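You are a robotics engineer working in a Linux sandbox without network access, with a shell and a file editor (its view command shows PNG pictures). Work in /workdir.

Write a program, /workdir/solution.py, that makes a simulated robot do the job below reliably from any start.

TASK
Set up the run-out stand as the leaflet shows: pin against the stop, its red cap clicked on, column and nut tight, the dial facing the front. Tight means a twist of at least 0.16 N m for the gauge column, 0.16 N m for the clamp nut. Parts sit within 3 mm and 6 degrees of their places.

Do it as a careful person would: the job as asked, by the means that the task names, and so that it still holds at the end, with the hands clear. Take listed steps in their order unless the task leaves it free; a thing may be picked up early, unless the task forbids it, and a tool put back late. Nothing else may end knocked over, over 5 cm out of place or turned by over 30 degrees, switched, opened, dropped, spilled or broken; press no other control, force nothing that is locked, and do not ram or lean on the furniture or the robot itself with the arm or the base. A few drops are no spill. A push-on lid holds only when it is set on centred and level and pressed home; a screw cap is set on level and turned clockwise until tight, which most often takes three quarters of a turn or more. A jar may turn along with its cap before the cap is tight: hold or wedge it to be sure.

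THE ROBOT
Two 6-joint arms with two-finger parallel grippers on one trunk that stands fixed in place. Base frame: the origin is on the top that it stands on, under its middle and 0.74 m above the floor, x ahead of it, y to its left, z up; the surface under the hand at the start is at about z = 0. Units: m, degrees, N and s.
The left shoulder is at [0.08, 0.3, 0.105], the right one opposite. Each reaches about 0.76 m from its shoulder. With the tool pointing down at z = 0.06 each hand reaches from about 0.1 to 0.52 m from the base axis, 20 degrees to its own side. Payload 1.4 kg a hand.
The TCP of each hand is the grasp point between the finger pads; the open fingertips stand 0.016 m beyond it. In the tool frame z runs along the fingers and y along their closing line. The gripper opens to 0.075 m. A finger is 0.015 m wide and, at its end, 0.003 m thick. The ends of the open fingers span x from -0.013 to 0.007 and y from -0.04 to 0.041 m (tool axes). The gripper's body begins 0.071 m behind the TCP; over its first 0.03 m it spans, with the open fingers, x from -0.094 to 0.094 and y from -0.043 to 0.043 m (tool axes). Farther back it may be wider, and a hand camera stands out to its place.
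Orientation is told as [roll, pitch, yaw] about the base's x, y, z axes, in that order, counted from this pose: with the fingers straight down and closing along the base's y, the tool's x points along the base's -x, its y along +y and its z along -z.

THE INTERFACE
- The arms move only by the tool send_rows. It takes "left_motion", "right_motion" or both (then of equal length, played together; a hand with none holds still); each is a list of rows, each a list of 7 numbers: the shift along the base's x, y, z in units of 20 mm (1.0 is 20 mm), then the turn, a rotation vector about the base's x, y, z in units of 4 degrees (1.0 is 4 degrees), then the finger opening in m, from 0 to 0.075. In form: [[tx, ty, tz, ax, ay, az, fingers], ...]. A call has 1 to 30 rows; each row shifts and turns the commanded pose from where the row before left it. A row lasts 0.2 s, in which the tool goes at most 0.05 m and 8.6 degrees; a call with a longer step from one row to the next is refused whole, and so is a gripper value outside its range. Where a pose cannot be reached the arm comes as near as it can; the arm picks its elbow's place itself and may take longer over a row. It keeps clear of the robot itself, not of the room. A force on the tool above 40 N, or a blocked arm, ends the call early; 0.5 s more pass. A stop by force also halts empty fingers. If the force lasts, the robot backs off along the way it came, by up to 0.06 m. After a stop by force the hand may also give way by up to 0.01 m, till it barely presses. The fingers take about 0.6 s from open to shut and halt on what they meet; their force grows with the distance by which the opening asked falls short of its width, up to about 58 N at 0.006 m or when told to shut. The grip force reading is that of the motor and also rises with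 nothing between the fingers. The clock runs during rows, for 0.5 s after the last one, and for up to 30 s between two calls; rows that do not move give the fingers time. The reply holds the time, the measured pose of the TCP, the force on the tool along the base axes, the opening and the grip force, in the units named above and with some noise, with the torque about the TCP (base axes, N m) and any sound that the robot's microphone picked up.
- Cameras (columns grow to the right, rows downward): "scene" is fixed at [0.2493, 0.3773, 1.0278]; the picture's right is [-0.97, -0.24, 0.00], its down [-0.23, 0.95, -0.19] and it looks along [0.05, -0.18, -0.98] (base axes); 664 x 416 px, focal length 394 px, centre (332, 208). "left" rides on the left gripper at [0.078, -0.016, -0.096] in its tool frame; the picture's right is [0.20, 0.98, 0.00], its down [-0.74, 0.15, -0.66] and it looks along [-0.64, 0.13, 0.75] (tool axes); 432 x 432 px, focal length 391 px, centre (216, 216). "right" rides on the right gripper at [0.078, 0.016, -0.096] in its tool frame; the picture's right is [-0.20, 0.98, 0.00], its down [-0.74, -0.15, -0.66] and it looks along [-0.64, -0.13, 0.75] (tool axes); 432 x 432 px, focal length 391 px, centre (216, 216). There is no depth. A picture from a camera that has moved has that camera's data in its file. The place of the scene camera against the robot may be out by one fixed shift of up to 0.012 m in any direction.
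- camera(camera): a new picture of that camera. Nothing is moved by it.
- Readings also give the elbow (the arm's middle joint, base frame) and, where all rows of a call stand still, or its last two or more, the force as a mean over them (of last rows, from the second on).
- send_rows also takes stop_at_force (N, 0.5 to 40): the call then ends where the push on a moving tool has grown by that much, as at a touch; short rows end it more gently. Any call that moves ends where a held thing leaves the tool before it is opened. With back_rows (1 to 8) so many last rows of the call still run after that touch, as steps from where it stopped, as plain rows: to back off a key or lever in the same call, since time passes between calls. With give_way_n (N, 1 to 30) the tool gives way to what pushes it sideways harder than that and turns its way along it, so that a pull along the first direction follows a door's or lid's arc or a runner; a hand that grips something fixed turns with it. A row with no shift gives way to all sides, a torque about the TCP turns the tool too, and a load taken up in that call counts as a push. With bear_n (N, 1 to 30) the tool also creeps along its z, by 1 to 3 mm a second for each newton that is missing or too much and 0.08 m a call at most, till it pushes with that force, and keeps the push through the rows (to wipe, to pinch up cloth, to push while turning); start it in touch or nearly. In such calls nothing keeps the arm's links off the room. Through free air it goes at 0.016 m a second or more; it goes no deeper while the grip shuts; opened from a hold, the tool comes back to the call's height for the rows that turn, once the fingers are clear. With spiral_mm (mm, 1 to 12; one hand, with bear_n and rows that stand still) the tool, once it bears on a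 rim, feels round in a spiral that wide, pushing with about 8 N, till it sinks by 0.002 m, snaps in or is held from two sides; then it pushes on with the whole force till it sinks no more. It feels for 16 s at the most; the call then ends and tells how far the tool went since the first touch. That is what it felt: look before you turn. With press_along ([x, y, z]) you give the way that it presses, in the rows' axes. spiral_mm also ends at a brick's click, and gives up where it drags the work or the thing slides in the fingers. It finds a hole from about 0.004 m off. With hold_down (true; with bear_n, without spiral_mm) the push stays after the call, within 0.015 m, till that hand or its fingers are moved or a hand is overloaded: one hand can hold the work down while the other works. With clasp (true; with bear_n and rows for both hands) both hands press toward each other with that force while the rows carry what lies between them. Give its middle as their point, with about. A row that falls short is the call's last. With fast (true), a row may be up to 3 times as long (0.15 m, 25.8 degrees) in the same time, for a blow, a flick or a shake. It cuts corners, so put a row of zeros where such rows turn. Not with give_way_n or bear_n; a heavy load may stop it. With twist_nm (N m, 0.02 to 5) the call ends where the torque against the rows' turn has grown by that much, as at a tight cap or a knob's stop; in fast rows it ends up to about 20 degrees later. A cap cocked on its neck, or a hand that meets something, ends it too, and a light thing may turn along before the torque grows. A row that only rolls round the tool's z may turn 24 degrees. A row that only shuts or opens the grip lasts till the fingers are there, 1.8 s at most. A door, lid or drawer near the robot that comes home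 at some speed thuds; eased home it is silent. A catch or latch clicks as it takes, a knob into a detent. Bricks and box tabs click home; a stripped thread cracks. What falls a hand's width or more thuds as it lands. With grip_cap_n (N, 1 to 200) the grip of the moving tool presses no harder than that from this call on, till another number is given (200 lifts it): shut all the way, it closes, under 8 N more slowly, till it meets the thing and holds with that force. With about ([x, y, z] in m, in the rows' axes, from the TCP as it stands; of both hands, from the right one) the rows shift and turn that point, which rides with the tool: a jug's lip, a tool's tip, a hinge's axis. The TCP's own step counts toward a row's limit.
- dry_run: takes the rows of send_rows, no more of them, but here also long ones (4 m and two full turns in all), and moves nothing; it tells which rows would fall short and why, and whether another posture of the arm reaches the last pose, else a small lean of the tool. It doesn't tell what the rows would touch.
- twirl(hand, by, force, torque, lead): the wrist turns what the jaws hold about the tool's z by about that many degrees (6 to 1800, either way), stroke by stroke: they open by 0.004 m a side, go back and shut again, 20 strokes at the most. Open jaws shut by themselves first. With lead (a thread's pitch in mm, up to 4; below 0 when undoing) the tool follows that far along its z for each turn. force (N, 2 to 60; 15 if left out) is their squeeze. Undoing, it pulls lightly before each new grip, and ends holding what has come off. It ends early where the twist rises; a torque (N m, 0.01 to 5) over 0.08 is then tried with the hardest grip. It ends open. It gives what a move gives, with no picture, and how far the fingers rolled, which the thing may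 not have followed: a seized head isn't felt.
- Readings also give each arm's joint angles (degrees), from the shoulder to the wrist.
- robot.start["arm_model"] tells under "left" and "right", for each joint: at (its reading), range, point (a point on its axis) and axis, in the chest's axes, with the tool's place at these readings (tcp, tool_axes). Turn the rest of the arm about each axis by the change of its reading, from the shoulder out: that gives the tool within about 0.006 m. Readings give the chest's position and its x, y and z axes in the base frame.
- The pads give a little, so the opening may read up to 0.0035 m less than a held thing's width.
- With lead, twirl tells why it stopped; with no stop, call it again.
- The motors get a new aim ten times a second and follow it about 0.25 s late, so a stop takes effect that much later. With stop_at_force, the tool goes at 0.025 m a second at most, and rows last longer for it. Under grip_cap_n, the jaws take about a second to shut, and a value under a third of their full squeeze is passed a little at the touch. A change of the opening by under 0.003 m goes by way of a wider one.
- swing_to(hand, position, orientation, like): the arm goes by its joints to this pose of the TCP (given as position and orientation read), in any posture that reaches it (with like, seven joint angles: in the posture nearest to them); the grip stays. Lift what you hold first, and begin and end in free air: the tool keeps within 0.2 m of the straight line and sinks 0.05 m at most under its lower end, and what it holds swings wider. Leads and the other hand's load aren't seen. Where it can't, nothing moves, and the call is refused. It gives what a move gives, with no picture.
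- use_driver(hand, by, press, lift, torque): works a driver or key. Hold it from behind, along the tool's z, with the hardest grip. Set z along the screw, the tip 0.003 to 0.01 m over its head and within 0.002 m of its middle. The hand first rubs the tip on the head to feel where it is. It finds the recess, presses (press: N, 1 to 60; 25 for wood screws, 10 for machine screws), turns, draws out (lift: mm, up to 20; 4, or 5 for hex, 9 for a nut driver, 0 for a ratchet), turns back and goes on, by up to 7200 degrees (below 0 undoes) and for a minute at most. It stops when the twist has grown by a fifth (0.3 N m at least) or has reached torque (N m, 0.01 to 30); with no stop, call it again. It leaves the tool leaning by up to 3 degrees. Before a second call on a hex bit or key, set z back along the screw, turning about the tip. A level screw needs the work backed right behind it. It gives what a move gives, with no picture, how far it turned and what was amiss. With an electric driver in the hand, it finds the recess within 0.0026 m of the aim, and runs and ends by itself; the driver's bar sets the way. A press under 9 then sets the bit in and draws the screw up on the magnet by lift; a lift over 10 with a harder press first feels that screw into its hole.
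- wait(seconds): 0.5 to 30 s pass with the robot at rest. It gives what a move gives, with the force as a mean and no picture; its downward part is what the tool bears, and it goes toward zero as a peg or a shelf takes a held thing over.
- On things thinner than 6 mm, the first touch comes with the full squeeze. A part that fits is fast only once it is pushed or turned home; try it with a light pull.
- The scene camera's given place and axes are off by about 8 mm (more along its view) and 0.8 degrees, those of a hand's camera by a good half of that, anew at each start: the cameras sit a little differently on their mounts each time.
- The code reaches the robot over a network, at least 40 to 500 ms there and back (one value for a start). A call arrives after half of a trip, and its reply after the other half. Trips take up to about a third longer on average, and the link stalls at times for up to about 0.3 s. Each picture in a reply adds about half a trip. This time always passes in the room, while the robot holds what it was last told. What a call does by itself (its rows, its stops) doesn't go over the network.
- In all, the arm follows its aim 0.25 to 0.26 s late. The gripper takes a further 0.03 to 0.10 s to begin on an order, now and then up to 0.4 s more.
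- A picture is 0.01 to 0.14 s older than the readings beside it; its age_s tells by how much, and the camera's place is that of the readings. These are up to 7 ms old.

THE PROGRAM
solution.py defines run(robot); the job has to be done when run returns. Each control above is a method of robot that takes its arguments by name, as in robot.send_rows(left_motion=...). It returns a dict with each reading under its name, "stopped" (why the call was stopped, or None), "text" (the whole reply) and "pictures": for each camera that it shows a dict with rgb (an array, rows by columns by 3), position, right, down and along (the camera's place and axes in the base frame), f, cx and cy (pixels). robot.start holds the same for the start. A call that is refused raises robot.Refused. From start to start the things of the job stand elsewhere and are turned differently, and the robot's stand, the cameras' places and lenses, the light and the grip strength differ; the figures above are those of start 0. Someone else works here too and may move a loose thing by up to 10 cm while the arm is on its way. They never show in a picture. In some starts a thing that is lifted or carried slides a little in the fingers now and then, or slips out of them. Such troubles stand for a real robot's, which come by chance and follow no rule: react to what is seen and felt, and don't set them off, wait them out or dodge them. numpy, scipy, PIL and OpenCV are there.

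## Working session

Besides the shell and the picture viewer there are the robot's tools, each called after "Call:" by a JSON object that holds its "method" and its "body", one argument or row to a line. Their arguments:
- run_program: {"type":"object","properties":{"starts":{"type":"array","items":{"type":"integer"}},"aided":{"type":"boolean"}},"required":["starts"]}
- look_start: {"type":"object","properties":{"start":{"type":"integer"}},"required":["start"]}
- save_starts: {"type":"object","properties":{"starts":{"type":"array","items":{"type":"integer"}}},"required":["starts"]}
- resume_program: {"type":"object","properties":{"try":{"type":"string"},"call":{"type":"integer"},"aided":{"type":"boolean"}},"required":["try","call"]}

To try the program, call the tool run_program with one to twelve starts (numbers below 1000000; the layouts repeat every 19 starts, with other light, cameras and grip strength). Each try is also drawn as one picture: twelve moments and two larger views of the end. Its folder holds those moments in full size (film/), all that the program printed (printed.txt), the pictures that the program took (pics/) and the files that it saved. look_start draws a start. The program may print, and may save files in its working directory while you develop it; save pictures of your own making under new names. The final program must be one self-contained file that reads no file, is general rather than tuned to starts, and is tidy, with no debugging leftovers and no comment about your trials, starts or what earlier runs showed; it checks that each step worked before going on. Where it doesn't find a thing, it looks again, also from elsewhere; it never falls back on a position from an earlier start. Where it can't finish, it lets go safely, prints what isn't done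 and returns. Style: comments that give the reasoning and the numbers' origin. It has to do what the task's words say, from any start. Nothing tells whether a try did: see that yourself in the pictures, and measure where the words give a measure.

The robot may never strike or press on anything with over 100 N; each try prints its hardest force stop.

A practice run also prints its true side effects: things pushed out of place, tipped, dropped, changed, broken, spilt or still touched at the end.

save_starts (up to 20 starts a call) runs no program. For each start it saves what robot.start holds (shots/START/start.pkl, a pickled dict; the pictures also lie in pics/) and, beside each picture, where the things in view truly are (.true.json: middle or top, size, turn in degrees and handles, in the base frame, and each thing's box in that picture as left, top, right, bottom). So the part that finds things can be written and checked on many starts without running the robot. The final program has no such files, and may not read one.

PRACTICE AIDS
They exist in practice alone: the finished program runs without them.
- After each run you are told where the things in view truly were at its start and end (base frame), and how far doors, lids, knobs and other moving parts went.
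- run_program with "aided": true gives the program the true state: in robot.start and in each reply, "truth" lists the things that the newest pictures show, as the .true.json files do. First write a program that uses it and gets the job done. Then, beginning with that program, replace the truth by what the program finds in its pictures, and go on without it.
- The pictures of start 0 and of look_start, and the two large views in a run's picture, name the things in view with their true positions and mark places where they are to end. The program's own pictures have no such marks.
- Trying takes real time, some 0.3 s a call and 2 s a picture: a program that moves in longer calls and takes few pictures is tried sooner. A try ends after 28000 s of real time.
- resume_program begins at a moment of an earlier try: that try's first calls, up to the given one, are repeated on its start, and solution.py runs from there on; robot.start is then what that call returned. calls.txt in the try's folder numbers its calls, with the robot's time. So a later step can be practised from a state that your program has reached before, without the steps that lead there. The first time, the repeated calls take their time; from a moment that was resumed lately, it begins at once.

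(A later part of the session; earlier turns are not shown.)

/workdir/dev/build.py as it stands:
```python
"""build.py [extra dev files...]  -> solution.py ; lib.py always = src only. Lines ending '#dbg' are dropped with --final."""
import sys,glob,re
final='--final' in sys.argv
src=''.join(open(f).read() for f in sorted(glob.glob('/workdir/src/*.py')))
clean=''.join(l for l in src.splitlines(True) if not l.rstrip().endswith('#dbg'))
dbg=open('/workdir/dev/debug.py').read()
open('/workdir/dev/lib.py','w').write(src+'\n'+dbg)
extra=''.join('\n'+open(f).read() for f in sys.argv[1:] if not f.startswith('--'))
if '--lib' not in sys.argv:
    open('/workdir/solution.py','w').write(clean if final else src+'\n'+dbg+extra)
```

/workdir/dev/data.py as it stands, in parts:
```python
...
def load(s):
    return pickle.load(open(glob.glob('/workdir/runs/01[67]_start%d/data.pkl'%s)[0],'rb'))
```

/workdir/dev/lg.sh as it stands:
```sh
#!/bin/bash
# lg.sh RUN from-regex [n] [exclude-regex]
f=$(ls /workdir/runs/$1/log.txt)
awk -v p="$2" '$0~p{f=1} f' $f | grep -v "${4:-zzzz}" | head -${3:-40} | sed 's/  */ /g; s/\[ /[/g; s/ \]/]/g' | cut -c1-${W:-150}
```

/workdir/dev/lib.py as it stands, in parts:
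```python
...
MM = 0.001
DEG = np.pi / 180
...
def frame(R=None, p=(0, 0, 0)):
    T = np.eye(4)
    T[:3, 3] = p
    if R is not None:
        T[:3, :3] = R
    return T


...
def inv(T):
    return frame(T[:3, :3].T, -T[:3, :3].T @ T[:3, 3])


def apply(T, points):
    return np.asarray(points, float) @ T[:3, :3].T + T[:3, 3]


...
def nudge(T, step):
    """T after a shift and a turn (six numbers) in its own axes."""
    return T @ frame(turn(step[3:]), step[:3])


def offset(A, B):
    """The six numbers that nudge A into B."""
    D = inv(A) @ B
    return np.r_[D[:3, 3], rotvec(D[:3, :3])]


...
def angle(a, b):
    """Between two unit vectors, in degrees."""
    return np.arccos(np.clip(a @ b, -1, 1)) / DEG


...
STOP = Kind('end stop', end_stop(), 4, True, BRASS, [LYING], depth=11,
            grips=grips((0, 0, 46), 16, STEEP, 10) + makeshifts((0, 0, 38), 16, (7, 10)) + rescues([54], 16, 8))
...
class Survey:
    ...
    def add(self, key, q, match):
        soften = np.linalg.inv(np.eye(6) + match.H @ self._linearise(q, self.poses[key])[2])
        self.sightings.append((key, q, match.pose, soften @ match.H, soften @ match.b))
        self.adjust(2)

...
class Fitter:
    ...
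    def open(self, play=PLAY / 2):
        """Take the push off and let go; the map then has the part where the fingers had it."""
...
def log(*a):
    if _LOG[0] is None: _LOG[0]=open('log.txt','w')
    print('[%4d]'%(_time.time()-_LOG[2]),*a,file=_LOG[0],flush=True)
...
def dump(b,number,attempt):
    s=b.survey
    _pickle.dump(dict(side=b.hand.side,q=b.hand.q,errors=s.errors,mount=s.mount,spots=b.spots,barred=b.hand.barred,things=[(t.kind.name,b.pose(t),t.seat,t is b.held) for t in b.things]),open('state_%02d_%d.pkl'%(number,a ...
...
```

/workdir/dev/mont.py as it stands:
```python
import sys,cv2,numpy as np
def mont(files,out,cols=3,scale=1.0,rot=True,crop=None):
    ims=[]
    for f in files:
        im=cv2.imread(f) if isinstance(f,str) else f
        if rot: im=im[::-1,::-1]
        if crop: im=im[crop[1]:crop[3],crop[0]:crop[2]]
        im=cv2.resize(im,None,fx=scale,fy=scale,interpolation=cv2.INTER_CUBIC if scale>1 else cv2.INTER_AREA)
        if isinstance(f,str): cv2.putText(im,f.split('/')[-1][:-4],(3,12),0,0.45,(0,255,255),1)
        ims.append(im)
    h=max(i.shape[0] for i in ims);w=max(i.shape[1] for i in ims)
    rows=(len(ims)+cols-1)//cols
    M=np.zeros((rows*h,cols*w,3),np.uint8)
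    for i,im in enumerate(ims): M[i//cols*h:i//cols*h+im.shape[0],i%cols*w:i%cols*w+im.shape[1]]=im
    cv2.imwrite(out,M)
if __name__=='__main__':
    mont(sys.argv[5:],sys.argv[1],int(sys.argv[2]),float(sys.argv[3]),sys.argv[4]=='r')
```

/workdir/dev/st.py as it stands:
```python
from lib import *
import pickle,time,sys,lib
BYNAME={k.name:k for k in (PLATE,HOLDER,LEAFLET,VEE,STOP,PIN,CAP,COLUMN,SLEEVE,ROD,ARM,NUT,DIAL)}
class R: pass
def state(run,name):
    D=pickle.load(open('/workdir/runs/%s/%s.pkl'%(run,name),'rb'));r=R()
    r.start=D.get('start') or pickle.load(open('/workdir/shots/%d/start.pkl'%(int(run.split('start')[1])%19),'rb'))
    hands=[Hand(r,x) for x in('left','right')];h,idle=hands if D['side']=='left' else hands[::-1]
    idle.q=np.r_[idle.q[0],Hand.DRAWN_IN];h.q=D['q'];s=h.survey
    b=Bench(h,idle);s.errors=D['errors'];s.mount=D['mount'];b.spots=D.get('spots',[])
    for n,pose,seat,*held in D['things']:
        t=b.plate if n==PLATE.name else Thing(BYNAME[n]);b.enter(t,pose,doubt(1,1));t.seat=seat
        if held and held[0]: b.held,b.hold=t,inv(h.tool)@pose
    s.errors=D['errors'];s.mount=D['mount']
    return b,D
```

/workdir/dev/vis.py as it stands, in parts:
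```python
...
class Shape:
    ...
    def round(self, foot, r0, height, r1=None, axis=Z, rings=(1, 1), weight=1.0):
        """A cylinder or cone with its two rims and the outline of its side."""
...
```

```bash
cd /workdir; grep -n STEP runs/031_start37/log.txt | head -30; W=190 dev/lg.sh 031_start37 'STEP 2 ' 110
```

```text
72:[ 532] STEP 0 vee block  t=181
96:[ 584] STEP 1 vee block  t=231
130:[ 640] STEP 2 end stop  t=281
246:[ 837] STEP 3 test pin  t=453
330:[1029] STEP 3 test pin the test pin has turned in the fingers t=588
331:[1031] STEP 3 test pin the arm cannot bring the test pin to its place t=588
358:[1074] STEP 2 end stop the end stop is not where it was t=637
365:[1174] STEP 2 end stop the end stop is not to be found t=761
373:[1182] STEP 2 end stop the end stop is not where it was t=775
380:[1288] STEP 2 end stop the end stop is not to be found t=898
388:[1295] STEP 2 end stop the end stop is not where it was t=913
395:[1405] STEP 2 end stop the end stop is not to be found t=1033
403:[1413] STEP 2 end stop the end stop is not where it was t=1047
410:[1518] STEP 2 end stop the end stop is not to be found t=1169
418:[1525] STEP 2 end stop the end stop is not where it was t=1183
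426:[1635] STEP 2 end stop the end stop is not to be found t=1314
[640] STEP 2 end stop t=281
[640] plan end stop direct 1.1
[645] pick end stop [0. 0. 46.] [180. 30. 180.] [19. 38. 52. 60. 1. -5.]
[646] sight end stop score 0.87 len 156 [0.74 1.34 0.56 0.14 0.03 3.23] 66
[652] gripped 0.0151 53.6 [-1.74 -1.3 0.08 0.02 0.13 -0.23]
[654] hold score 0.76 len 108 [1.25 -0.03 0.49 -0.53 -2.64 -0.53] tilt 2.0 z 40.7 [(1, 39)] 67
[661] hold score 0.81 len 77 [1.84 0.02 1.48 -0.04 2.59 -1.] tilt 6.0 z 64.3 [(3, 67)] 68
[662] plate score 0.85 len 132 [0.64 0.26 -0.58 0. 0.47 0.02] 69
[662] tempered [0.7 0.37 -0.41 0.09 0.13 0.07]
[662] miss [4.26 2.19 -8.32 2.6 -5.09 -0.43]
[666] hold score 0.87 len 57 [2.33 -0.04 2.22 0.33 7.7 -1.17] SLID tilt 5.2 z 56.0 [(3, 60)] 70
[666] plate score 0.81 len 154 [0.94 -0.15 -1.35 -0.15 0.56 0.11] 71
[666] tempered [1.19 -0.01 -1.02 0.04 0.14 0.07]
[666] miss [3.01 2.59 -0.5 2.65 -4.17 -0.03]
[669] hold score 0.87 len 53 [0.1 0.12 -0.08 -0.03 0.33 -0.49] tilt 0.7 z 55.2 [(8, 60)] 72
[670] plate score 0.81 len 152 [0.57 0. -1.49 -0.14 0.64 0.21] 73
[670] tempered [0.96 0.12 -1.07 0.08 0.2 0.1]
[670] miss [0.5 0.54 0.37 0.43 -0.18 -0.49]
[671] slide level 12.8 short 13.2 [0.8 0.4 -0.] [-0.2 0.5 -0.] [0.7 -0.5 -1.1]
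[672] slide level 10.8 short 11.3 [0.3 0.4 -0.] [-0.2 0.4 -0.] [0.1 -0.5 -0.3]
[673] slide level 8.8 short 9.4 [0.4 -1.3 0.] [-0.1 0.3 0.3] [-0.1 0.4 -0.9]
[674] slide level 6.8 short 7.7 [0.5 -0.8 0.] [-0.2 0.4 0.2] [-0.4 0.5 0.7]
[675] slide level 4.8 short 7.1 [0.4 0.1 -0.] [-0.3 0.4 0.] [-2.7 -0.1 5.4]
[677] slide push 5 short 7.3 [0.1 -1.3 0.] [-0.2 0.3 0.1] [-1.7 1.1 0.4]
[678] slide push 10 short 6.8 [-0.1 0.3 -0.] [-0. 0.1 -0.] [-0.5 0.8 3.7]
[680] slide push 15 short 6.1 [-0.6 0.2 0.] [0. 0. -0.] [-0.1 0. 9.6]
[681] hold score 0.91 len 34 [0.2 0.03 -0.01 -0.01 0.5 0.04] tilt 0.3 z 46.8 [(9, 53)] 74
[681] insert end stop 0 short 6.2 False
[684] hold score 0.84 len 76 [-1.63 0.24 -2.22 -0.41 -4.73 -0.08] tilt 5.5 z 66.4 [(9, 68)] 75
[684] plate score 0.81 len 139 [0.2 -1.2 -1.31 -0.18 0.54 0.41] 76
[684] tempered [0.61 -1.1 -0.9 0.02 0.19 0.24]
[684] miss [-6.78 -0.37 -10.77 -2.21 5.25 0.12]
[689] hold score 0.91 len 53 [0.15 0.08 -0.04 -0.14 0.21 -0.19] tilt 5.1 z 52.9 [(3, 57)] 77
[690] plate score 0.78 len 154 [0.13 -1.34 -1.27 -0.23 0.54 0.45] 78
[690] tempered [0.6 -1.25 -0.84 0. 0.16 0.25]
[690] miss [3.72 1.78 2.75 2.39 -4.22 -0.4]
[692] hold score 0.88 len 57 [0.07 0.15 -0.1 -0.09 0.32 -0.38] tilt 0.2 z 55.8 [(8, 60)] 79
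[693] plate score 0.79 len 149 [0.72 -0.27 -1.77 -0.28 0.59 0.22] 80
[693] tempered [1.18 -0.1 -1.28 -0. 0.15 0.08]
[693] miss [-0.47 -1.46 -0.45 -0.02 0.11 -0.29]
[694] hold score 0.87 len 56 [0.04 0.16 -0.11 -0.03 0.34 -0.42] tilt 0.0 z 56.0 [(9, 61)] 81
[695] plate score 0.81 len 150 [0.93 -0.19 -1.91 -0.24 0.58 0.18] 82
[695] tempered [1.36 -0.03 -1.43 0.01 0.14 0.07]
[695] miss [-0.42 0. -0.76 -0.14 0.2 -0.06]
[697] slide level 13.4 short 15.1 [-0.2 -0.1 0.] [0.1 0.2 0.1] [-0.2 0.2 -1.1]
[698] slide level 11.4 short 12.5 [-1.6 -0.1 0.] [0.1 0. 0.1] [0.4 -0.5 -0.3]
[698] slide level 9.4 short 8.6 [-3.4 -0.5 0.] [0. -0.2 0.1] [-0.1 0.3 -1.]
[699] slide level 7.4 short 7.8 [-2.2 0.2 0.] [0. -0.2 -0.1] [-3.3 0.7 2.]
[700] slide level 5.4 short 7.4 [-2.3 0.4 0.] [-0.4 -0.1 0.1] [-3.1 -0.7 7.5]
[702] slide level 3.4 short 6.3 [-2.3 1.1 0.] [-0.5 0.1 0.] [-6.5 -1.5 15.7]
[703] slide push 5 short 7.1 [-1.3 -0.1 0.] [-0.5 0.1 0.2] [-3.3 0.9 6.8]
[705] slide push 10 short 6.8 [-1.6 -0.2 0.] [-0.5 -0.4 0.2] [-2.6 0. 7.3]
[706] slide push 15 short 6.1 [-2.4 -0.9 0.] [-0.3 -0.2 0.3] [-2.7 -0.2 14.7]
[707] hold score 0.91 len 32 [0.22 0.04 -0.02 -0.06 0.53 0.09] tilt 0.8 z 46.2 [(9, 53)] 83
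[734] KEYS {'the left tool went since the first touch': [0.0005, -0.0003, 0.0001]}
[734] STOP [0.1 2.5 1.7] 0.015
[735] slide level 5.0 short 6.4 [-0.3 0.5 -0.] [-0.7 0.2 -0.] [-3.8 1.4 7.7]
[736] slide level 3.0 short 5.9 [0.1 2.3 -0.] [-0.8 0.5 -0.4] [-6.6 0.4 13.1]
[738] slide push 5 short 6.3 [-0.1 1.9 -0.] [-0.4 0.1 -0.2] [-3.7 1.3 7.7]
[740] slide push 10 short 5.8 [-0.9 0.1 0.] [-0.4 0. 0.1] [-1.4 2.1 10.7]
[741] slide push 15 short 5.0 [-1.1 0.4 0.] [-0.6 -0.2 0.] [-4.5 2.2 17.2]
[741] insert end stop 1 short 5.0 False
[746] hold score 0.89 len 43 [0.2 0.1 -0.11 -0.03 0.4 -0.29] tilt 1.1 z 55.6 [(9, 60)] 84
[746] plate score 0.79 len 160 [1.15 -0.21 -1.71 -0.02 0.38 0.09] 85
[746] tempered [1.34 -0.17 -1.46 0.04 0.06 0.07]
[746] miss [5.66 6.71 -0.55 -1.31 0.37 0.66]
[751] hold score 0.88 len 52 [0.14 0.16 -0.13 -0.23 0.36 -0.39] tilt 0.6 z 54.4 [(8, 59)] 86
[752] plate score 0.77 len 151 [0.55 -0.83 -1.71 -0.22 0.5 0.36] 87
[752] tempered [1.03 -0.74 -1.26 0. 0.13 0.17]
[752] miss [-0.41 0.85 0.99 -0.35 -0.31 -0.2]
[755] slide level 13.4 short 15.0 [0.4 -0.6 -0.] [0.2 0.2 0.1] [-0.9 0.2 -0.9]
[755] slide level 11.4 short 11.0 [-2.9 0.8 0.] [-0.1 -0.2 0.1] [0.3 1.1 -0.6]
[756] slide level 9.4 short 10.4 [-0.9 1.9 -0.] [-0.2 -0. -0.2] [-0.8 0. -1.]
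[757] slide level 7.4 short 8.3 [0.3 1.6 -0.] [-0. 0.2 -0.4] [-0.3 -0.5 -1.2]
[758] slide level 5.4 short 7.1 [0.4 0.9 -0.] [0.1 0.2 -0.4] [-3.3 -0.7 8.9]
[760] slide level 3.4 short 6.4 [0.2 1.5 -0.] [-0.1 0.3 -0.1] [-5.9 -1. 14.1]
[762] slide push 5 short 6.9 [0.2 1.1 -0.] [-0.1 -0. 0.1] [-3.5 0.4 5.6]
[763] slide push 10 short 6.7 [-0.1 0.2 -0.] [-0. -0. 0.1] [-2. 0.7 7.6]
[765] slide push 15 short 6.3 [-0.5 0.1 0.] [0.1 0. 0.1] [-1.6 0. 11.5]
[766] hold score 0.91 len 35 [0.22 0.07 -0.07 -0.13 0.54 0.17] tilt 0.5 z 46.6 [(9, 53)] 88
[766] insert end stop 2 short 6.3 False
[770] hold score 0.80 len 71 [-0.14 0.24 -0.22 0.06 0.65 -0.28] tilt 0.6 z 61.3 [(8, 65)] 89
[770] plate score 0.81 len 145 [0.07 -0.93 -1.31 -0.18 0.59 0.45] 90
[770] tempered [0.55 -0.85 -0.86 0.05 0.2 0.23]
[770] miss [-0.07 -0.72 -5.53 0.47 0.04 -0.09]
[773] hold score 0.88 len 55 [0.07 0.18 -0.15 -0.04 0.37 -0.26] tilt 0.1 z 55.5 [(9, 60)] 91
[773] plate score 0.81 len 149 [1.25 -0.02 -2.16 -0.26 0.53 0.19] 92
[773] tempered [1.69 0.12 -1.69 -0.01 0.09 0.04]
[773] miss [-0.18 -1.19 -0.61 -0.21 0.25 -0.32]
[777] slide level 12.5 short 12.1 [0.4 -0.7 -0.] [0.1 0.3 0.1] [0. -0.4 -0.6]
[778] slide level 10.5 short 9.4 [0.5 -1.6 0.] [0.2 0.2 0.1] [-1.3 0.1 0.2]
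[779] slide level 8.5 short 9.4 [3.4 -1.6 -0.] [0.2 0.8 0.3] [-2.6 0.3 5.6]
[781] slide level 6.5 short 9.0 [3.5 -1.2 -0.] [0.3 0.8 0.2] [-3.5 -1.5 8.6]
[782] slide push 5 short 9.4 [3.6 -1.8 -0.] [0.2 0.7 0.] [-1.9 -0.2 3.6]
[784] slide push 10 short 9.3 [2.7 -2.6 -0.] [0.3 0.6 0.2] [2.5 -0.6 4.9]
[785] slide push 15 short 8.6 [2.6 -1.9 -0.] [0.4 0.6 0.] [0.3 -1. 8.5]
[786] hold score 0.90 len 37 [0.22 0.08 -0.1 0.24 0.43 -0.09] tilt 0.8 z 48.4 [(9, 55)] 93
[812] KEYS {'the left tool went since the first touch': [-0.0011, -0.0003, -0.0002]}
[812] STOP [1.2 0.4 7.6] 0.015
[813] slide level 6.3 short 7.4 [0.4 1.1 -0.] [0. 0.4 0.1] [-2.4 -1.6 12.3]
[815] slide level 4.3 short 7.0 [0.7 1.3 -0.] [-0.1 0.3 0.2] [-7. 0.3 15.1]
[816] slide push 5 short 7.3 [0.3 0.5 -0.] [-0.2 0.2 0.3] [0.4 0.9 11.2]
[818] slide push 10 short 6.4 [-0.6 1.2 -0.] [-0.2 -0. 0.3] [-2.3 0.3 17.7]
[820] slide push 15 short 2.7 [-2.5 0.8 0.] [-0.4 -0.2 0.4] [-2.9 -0.4 19.3]
[822] slide push 15 short 0.6 [-2.5 2.4 0.] [-0.6 -0.6 0.3] [-6. 1.1 25.1]
[822] insert end stop 3 short 0.6 False
[828] plate score 0.51 len 196 [1.76 -0.76 -1.01 -0.05 -0.51 -0.24] 94
[829] tempered [1.34 -0.78 -1.36 -0.2 -0.29 -0.08]
[829] seat end stop score 0.69 len 58 off 3.4 [-0.13 -1.08 -3.71 -4.15 1.45 -0.29] 95
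[833] plate score 0.54 len 271 [0.15 -1.4 -0.76 -0.26 0.42 0.49] 96
```

```bash
cd /workdir; cd runs/031_start37; ls | head -20; python ../../dev/mont.py /workdir/tmp/m.png 3 1.3 0 d067_hold.jpg d068_hold.jpg d070_hold.jpg d072_hold.jpg d074_hold.jpg d075_hold.jpg; sed -n 1,60p ../../dev/t50.py
```

```text
calls.txt
d001_base_plate.jpg
d002_base_plate.jpg
d003_base_plate.jpg
d004_leaflet.jpg
d005_leaflet.jpg
d006_leaflet.jpg
d007_holder.jpg
d008_holder.jpg
d009_end_stop.jpg
d010_end_stop.jpg
d011_end_stop.jpg
d012_height_sleeve.jpg
d013_height_sleeve.jpg
d014_red_cap.jpg
d015_red_cap.jpg
d016_red_cap.jpg
d017_gauge_arm.jpg
d018_gauge_arm.jpg
d019_vee_block.jpg
from st import *
import glob,re,json,os
from PIL import Image
lib.log=lambda *a:0
out=[]
small=lambda im:cv2.resize(im,(54,41),interpolation=cv2.INTER_AREA).astype(float).mean(2)
for run in sorted(glob.glob('/workdir/runs/02[1-9]_*')+glob.glob('/workdir/runs/030_*')):
    name=run.split('/')[-1]
    if not os.path.exists(run+'/log.txt') or not os.path.exists(run+'/state_07_0.pkl'): continue
    try: b,D=state(name,'state_07_0')
    except Exception as e: print(name,e);continue
    side=b.hand.side;files=sorted(glob.glob(run+'/pics/*_%s.png'%side))
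    if not files: continue
    S=np.array([small(cv2.imread(f)[::-1,::-1][50:]) for f in files]);kind=None
    for line in open(run+'/log.txt'):
        m=re.search(r'pick ([a-z ]+) \[(.*?)\] \[(.*?)\]',line)
        if m:
            kind=BYNAME[m[1]];g=frame(Rotation.from_euler('xyz',np.array(m[3].split(),float),degrees=True).as_matrix(),np.array(m[2].split(),float)*MM);k=0
        m=re.search(r'gripped \S+ \S+ \[(.*?)\]',line)
        m=re.search(r'hold score (\S+) len (\d+) \[(.*?)\] (SLID)? tilt (\S+) z (\S+) \[(.*?)\] (\d+)',line)
        if m and kind in (ROD,PIN):
            sn=cv2.imread('%s/d%03d_hold.jpg'%(run,int(m[8])))
            if sn is None: continue
            d=abs(S-small(sn)).mean((1,2));f=files[d.argmin()]
            t=re.findall(r'\((\d+), (\d+)\)',m[7])
            out.append(dict(run=name,kind=kind.name,f=f,grip=g,mount=b.survey.mount,score=float(m[1]),slid=bool(m[4]),z=float(m[6]),tz=float(t[0][1]) if t else np.nan,k=k,off=m[3],d=d.min()));k+=1
pickle.dump(out,open('holds.pkl','wb'))
print(len(out),max(o['d'] for o in out))
for o in out:
    if o['kind']==ROD.name and (abs(o['z']-o['tz'])>4 or o['slid']): print(o['run'],o['f'][-12:-9],o['k'],o['score'],o['slid'],o['z'],o['tz'],o['off'])
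```

View /workdir/tmp/m.png

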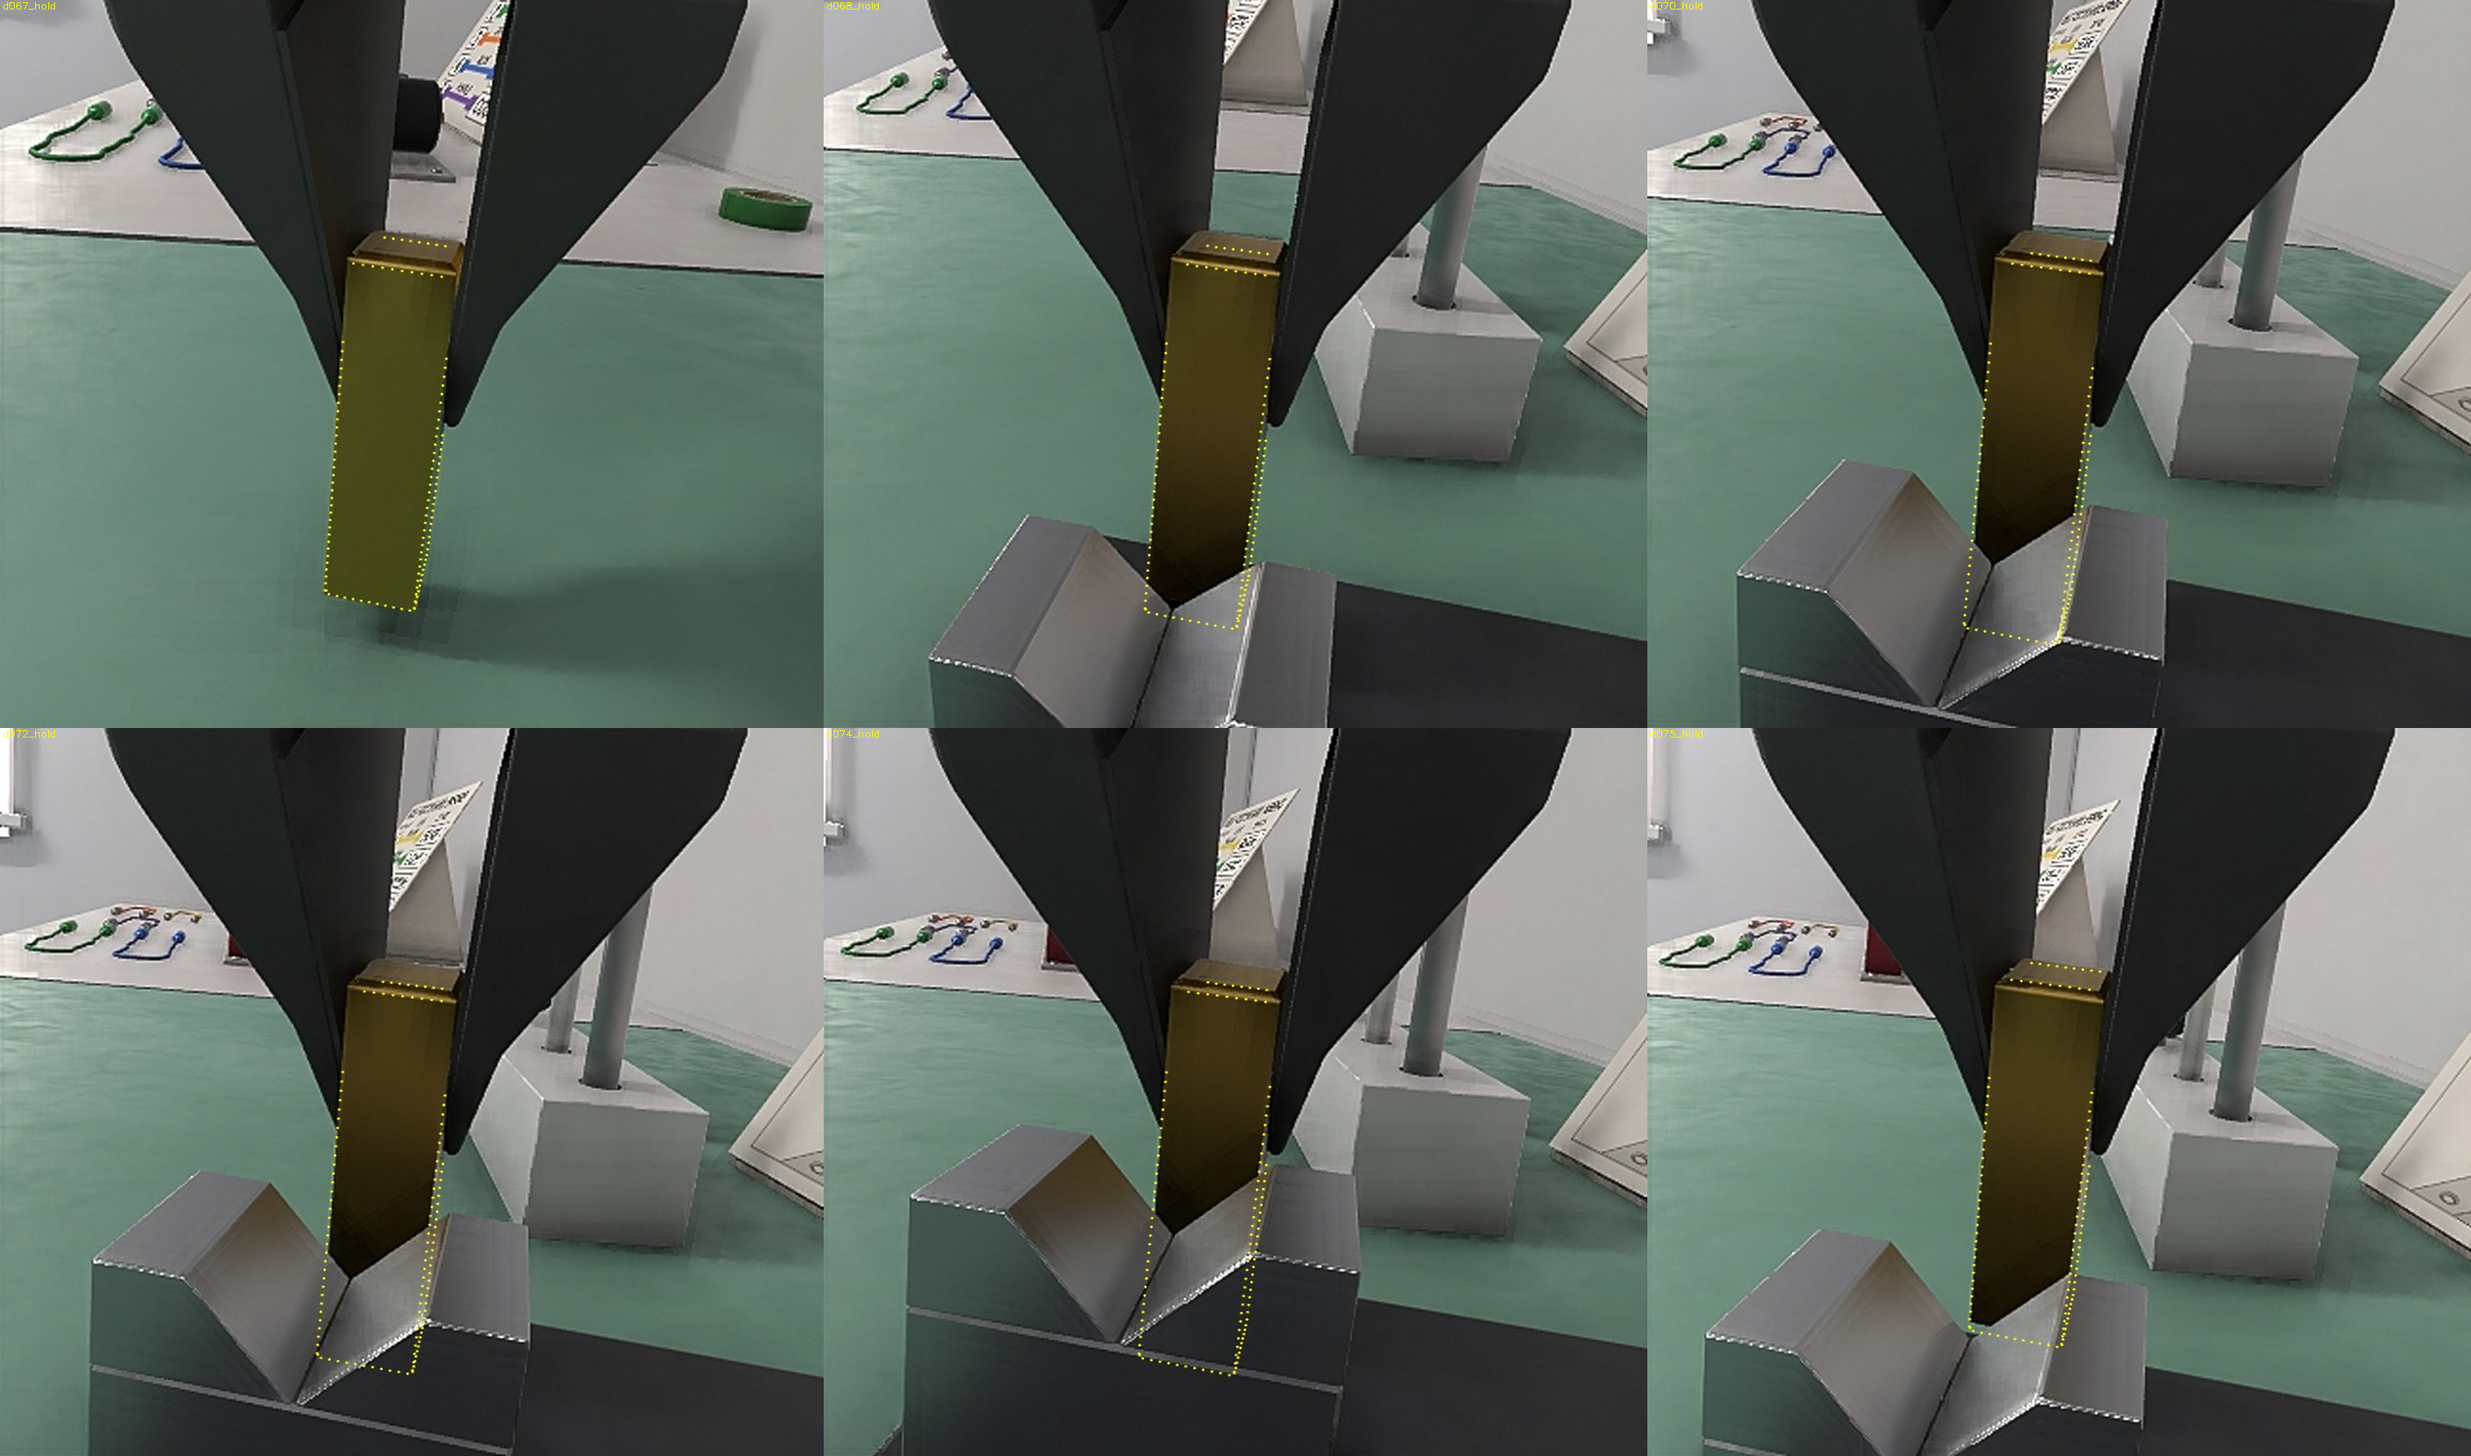

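```bash
cd /workdir; cat dev/st.py | head -60; cat src/a_geometry.py | sed -n 95,271p
```

```text
from lib import *
import pickle,time,sys,lib
BYNAME={k.name:k for k in (PLATE,HOLDER,LEAFLET,VEE,STOP,PIN,CAP,COLUMN,SLEEVE,ROD,ARM,NUT,DIAL)}
class R: pass
def state(run,name):
    D=pickle.load(open('/workdir/runs/%s/%s.pkl'%(run,name),'rb'));r=R()
    r.start=D.get('start') or pickle.load(open('/workdir/shots/%d/start.pkl'%(int(run.split('start')[1])%19),'rb'))
    hands=[Hand(r,x) for x in('left','right')];h,idle=hands if D['side']=='left' else hands[::-1]
    idle.q=np.r_[idle.q[0],Hand.DRAWN_IN];h.q=D['q'];s=h.survey
    b=Bench(h,idle);s.errors=D['errors'];s.mount=D['mount'];b.spots=D.get('spots',[])
    for n,pose,seat,*held in D['things']:
        t=b.plate if n==PLATE.name else Thing(BYNAME[n]);b.enter(t,pose,doubt(1,1));t.seat=seat
        if held and held[0]: b.held,b.hold=t,inv(h.tool)@pose
    s.errors=D['errors'];s.mount=D['mount']
    return b,D
def nudge(T, step):
    """T after a shift and a turn (six numbers) in its own axes."""
    return T @ frame(turn(step[3:]), step[:3])


def offset(A, B):
    """The six numbers that nudge A into B."""
    D = inv(A) @ B
    return np.r_[D[:3, 3], rotvec(D[:3, :3])]


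def difference(A, B):
    """The shift and the turn from A to B in the outer axes."""
    return np.r_[B[:3, 3] - A[:3, 3], rotvec(B[:3, :3] @ A[:3, :3].T)]


def moved(T, step):
    """T after a shift and a turn about its own origin, both in the outer axes."""
    return frame(turn(step[3:]) @ T[:3, :3], T[:3, 3] + step[:3])


def between(A, B, share):
    return nudge(A, share * offset(A, B))


def angle(a, b):
    """Between two unit vectors, in degrees."""
    return np.arccos(np.clip(a @ b, -1, 1)) / DEG


def bearing(v):
    return np.arctan2(v[1], v[0]) / DEG


def doubt(mm, degrees):
    """The covariance of a nudge, from standard deviations."""
    return np.diag(np.r_[np.broadcast_to(mm, 3) * MM, np.broadcast_to(degrees, 3) * DEG] ** 2)


def in_axes(covariance, R):
    """The same covariance for a body whose axes are the columns of R."""
    both = np.kron(np.eye(2), R)
    return both.T @ covariance @ both


def carried(T):
    """What a nudge of a frame does to a body that lies at T in it, in the body's axes."""
    R = T[:3, :3]
    return np.block([[R.T, (np.cross(np.eye(3), T[:3, 3]) @ R).T], [np.zeros((3, 3)), R.T]])


# ---------------------------------------------------------------- shapes

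class Shape:
    """The edges that a camera can see of a body, and the convex solids that it fills.

    It is built in millimetres and kept in metres.
    """
    PLANES = 14         # enough for a twelve-sided stand-in for a cylinder

    def __init__(self, spacing=1.5):
        self.spacing = spacing
        self.edges = np.zeros((0, 10))      # point, tangent, the point that must be in view, weight
        self.sides = np.zeros((0, 9))       # of round bodies: axis point, axis, radius, slope, weight
        self.solids = np.zeros((0, self.PLANES, 4))
        self.corners = []

    def _add_edge(self, points, tangents, lift, weight):
        rows = np.c_[points * MM, tangents, (points + lift) * MM, np.full(len(points), weight)]
        self.edges = np.r_[self.edges, rows]
        return self

    def line(self, a, b, lift=(0, 0, 0), weight=1.0):
        a, b = np.array(a, float), np.array(b, float)
        n = max(1, round(np.linalg.norm(b - a) / self.spacing))
        points = a + np.outer((np.arange(n) + 0.5) / n, b - a)
        return self._add_edge(points, np.tile(unit(b - a), (n, 1)), lift, weight)

    def loop(self, points, lift=(0, 0, 0), weight=1.0):
        for a, b in zip(points, np.roll(points, -1, 0)):
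            self.line(a, b, lift, weight)
        return self

    @staticmethod
    def _spokes(axis, n):
        u = unit(np.cross(axis, [0.6, 0.48, 0.64]))
        a = np.arange(n)[:, None] * 2 * np.pi / n
        return np.cos(a) * u + np.sin(a) * np.cross(axis, u)

    def ring(self, centre, radius, axis=Z, sunk=0.0, weight=1.0):
        """A circle; sunk is its depth below the face, as at the foot of a hole's chamfer."""
        spokes = self._spokes(axis, max(16, round(2 * np.pi * radius / self.spacing)))
        return self._add_edge(centre + radius * spokes, np.cross(axis, spokes), sunk * axis, weight)

    def solid(self, points):
        points = np.asarray(points, float) * MM
        planes = np.unique(ConvexHull(points).equations.round(6), axis=0)
        self.solids = np.r_[self.solids, planes[None, np.arange(self.PLANES) % len(planes)]]
        self.corners.append(points)
        return self

    def block(self, low, high):
        return self.solid(list(itertools.product(*zip(low, high))))

    def prism(self, outline, along):
        """The edges of an outline drawn out along a vector."""
        near = np.asarray(outline, float)
        for point in near:
            self.line(point, point + along)
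        return self.loop(near).loop(near + along)

    def box(self, low, high):
        (x0, y0, z0), (x1, y1, z1) = low, high
        self.prism([(x0, y0, z0), (x1, y0, z0), (x1, y1, z0), (x0, y1, z0)], (0, 0, z1 - z0))
        return self.block(low, high)

    def lathe(self, profile, origin=(0, 0, 0), axis=Z, weight=1.0):
        """A round body from (radius, height, weight of the rim there) along its side."""
        origin = np.asarray(origin, float)
        for radius, height, rim in profile:
            if rim:
                self.ring(origin + height * axis, radius, axis, weight=rim * weight)
        for (r0, h0, _), (r1, h1, _) in zip(profile, profile[1:]):
            if h1 - h0 < 0.5:
                continue
            n = max(1, round((h1 - h0) / self.spacing))
            s = (np.arange(n) + 0.5) / n
            centres = origin + np.outer(h0 + s * (h1 - h0), axis)
            self.sides = np.r_[self.sides, np.c_[centres * MM, np.tile(axis, (n, 1)), (r0 + s * (r1 - r0)) * MM,
                                                 np.tile([(r1 - r0) / (h1 - h0), weight], (n, 1))]]
            spokes = self._spokes(axis, 12)
            self.solid(np.r_[origin + h0 * axis + r0 * spokes, origin + h1 * axis + r1 * spokes])
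        return self

    def join(self, other, T):
        """Take in another shape that lies at T."""
        R, e, s = T[:3, :3].T, other.edges, other.sides
        self.edges = np.r_[self.edges, np.c_[apply(T, e[:, :3]), e[:, 3:6] @ R, apply(T, e[:, 6:9]), e[:, 9]]]
        self.sides = np.r_[self.sides, np.c_[apply(T, s[:, :3]), s[:, 3:6] @ R, s[:, 6:]]]
        return self.fill(other, T)

    def fill(self, other, T):
        """Take in only the solids of another shape."""
        self.solids = np.r_[self.solids, other.solids @ inv(T)]
        self.corners = self.corners + [apply(T, c) for c in other.corners]
        return self

    def distance(self, points):
        """From each point to the nearest solid; a little too small off the corners."""
        return (np.tensordot(points, self.solids[..., :3], (-1, -1)) + self.solids[..., 3]).max(-1).min(-1)

    def hides(self, points, eye, grow=-0.2 * MM):
        """Which of the points lie behind a solid, seen from the eye."""
        normals, offsets = self.solids[..., :3], self.solids[..., 3] - grow
        start, end = (np.tensordot(p, normals, (-1, -1)) + offsets for p in (points, eye))
        with np.errstate(divide='ignore', invalid='ignore'):
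            t = start / (start - end)
        enter = np.where(start > 0, np.where(end < 0, t, 2.0), 0.0).max(2)
        leave = np.where((end > 0) & (start <= 0), t, 1.0).min(2)
        return (enter < leave).any(1)

    def outline(self, eye):
        """Points, tangents and weights of the edges that are seen from the eye."""
        centre, axis = self.sides[:, :3], self.sides[:, 3:6]
        radius, slope, weight = self.sides[:, 6:].T[:, :, None]
        up = ((eye - centre) * axis).sum(1, keepdims=True)
        out = eye - centre - up * axis
        cos = (radius + slope * up) / np.linalg.norm(out, axis=1, keepdims=True)
        rows = [self.edges]
        for sin in np.sqrt(np.maximum(0, 1 - cos ** 2)) * [[[-1]], [[1]]]:
            spoke = cos * unit(out) + sin * np.cross(axis, unit(out))
            points = centre + radius * spoke
            rows.append(np.c_[points, unit(axis + slope * spoke), points, weight][abs(cos[:, 0]) < 1])
        rows = np.concatenate(rows)
        rows = rows[~self.hides(rows[:, 6:9], eye)]
        return rows[:, :3], rows[:, 3:6], rows[:, 9]
```

```bash
cd /workdir; cat > dev/t55.py <<'E'
# pairs every 'hold' log line (all kinds) with its raw picture
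from st import *
import glob,re,json,os
lib.log=lambda *a:0
out=[]
small=lambda im:cv2.resize(im,(54,41),interpolation=cv2.INTER_AREA).astype(float).mean(2)
for run in sorted(sum([glob.glob('/workdir/runs/%s_*'%p) for p in sys.argv[1:]],[])):
    name=run.split('/')[-1]
    if not os.path.exists(run+'/log.txt') or not os.path.exists(run+'/state_02_0.pkl'): continue
    try: b,D=state(name,'state_02_0')
    except Exception as e: print(name,e);continue
    side=b.hand.side;files=sorted(glob.glob(run+'/pics/*_%s.png'%side))
    if not files: continue
    S=np.array([small(cv2.imread(f)[::-1,::-1][50:]) for f in files]);kind=None;n=0
    for line in open(run+'/log.txt'):
        m=re.search(r'pick ([a-z ]+) \[(.*?)\] \[(.*?)\]',line)
        if m:
            kind=BYNAME[m[1]];g=frame(Rotation.from_euler('xyz',np.array(m[3].split(),float),degrees=True).as_matrix(),np.array(m[2].split(),float)*MM);k=0;n+=1
        m=re.search(r'gripped (\S+) \S+ \[(.*?)\]',line)
        if m: gap=float(m[1]);o=np.array(m[2].split(),float);o=np.r_[o[:3]*MM,o[3:]*DEG]
        m=re.search(r'hold score (\S+) len (\d+) \[(.*?)\] (SLID)? tilt (\S+) z (\S+) \[(.*?)\] (\d+)',line)
        if m:
            sn=cv2.imread('%s/d%03d_hold.jpg'%(run,int(m[8])))
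            if sn is None: continue
            d=abs(S-small(sn)).mean((1,2));f=files[d.argmin()]
            t=re.findall(r'\((\d+), (\d+)\)',m[7])
            hold=nudge(inv(g),o);slid=offset(np.eye(4),hold@g)*[1,0,1,0,1,0]
            out.append(dict(run=name,kind=kind.name,f=f,grip=g,first=nudge(np.eye(4),slid)@inv(g),gap=gap,mount=b.survey.mount,score=float(m[1]),len=int(m[2]),slid=bool(m[4]),tilt=float(m[5]),z=float(m[6]),truth=[(int(a),int(c)) for a,c in t],k=k,n=n,off=m[3],d=d.min(),snap=int(m[8])));k+=1
pickle.dump(out,open('holds2.pkl','wb'))
print(len(out),max(o['d'] for o in out))
E
cd tmp; time python ../dev/t55.py 029 030 031; cat ../runs/031_start37/pics/$(ls ../runs/031_start37/pics | grep left.json | sed -n 60p) | head -c 900; sed -n 1,200p ../dev/build.py | grep -n "def snap" -A22
```

```text
1410 0.5168623908461307
{"position": [0.5241, 0.3644, 0.2253], "right": [-0.8615, -0.466, 0.202], "down": [-0.505, 0.7446, -0.4366], "along": [0.0531, -0.4781, -0.8768], "f": 390.6, "cx": 216.0, "cy": 216.0, "age_s": 0.048}
real	0m58.103s
user	0m52.879s
sys	0m3.887s
```

```bash
cd /workdir/tmp; cat > ../dev/t56.py <<'E'
from st import *
H=pickle.load(open('holds2.pkl','rb'))
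S=[h for h in H if h['kind']==STOP.name and h['k']==0]
print(len(S))
tiles=[]
seen=set()
for h in S:
    t=round(angle(h['grip'][:3,2],-Z))
    if (t,) in seen and len(tiles)>=0 and sum(1 for s in seen if s[0]==t)>=1 and (t,1) in seen: continue
    seen.add((t,1) if (t,) in seen else (t,))
    im=cv2.imread(h['f'])
    p=apply(inv(h['mount'])@h['first'],np.array([0,0,0.061]));uv=(391*p[:2]/p[2]+216).astype(int)
    c=im[uv[1]-35:uv[1]+35,uv[0]-45:uv[0]+45][::-1,::-1]
    c=np.clip((c/255.)**0.6*300,0,255).astype(np.uint8)
    c=cv2.resize(c,None,fx=5,fy=5,interpolation=cv2.INTER_CUBIC);cv2.putText(c,'%s %d'%(h['run'],t),(5,20),0,0.6,(0,255,255),1);tiles.append(c)
while len(tiles)%3: tiles.append(tiles[0]*0)
cv2.imwrite('m.png',np.vstack([np.hstack(tiles[i:i+3]) for i in range(0,min(9,len(tiles)),3)]))
E
python ../dev/t56.py
```

```text
33
```

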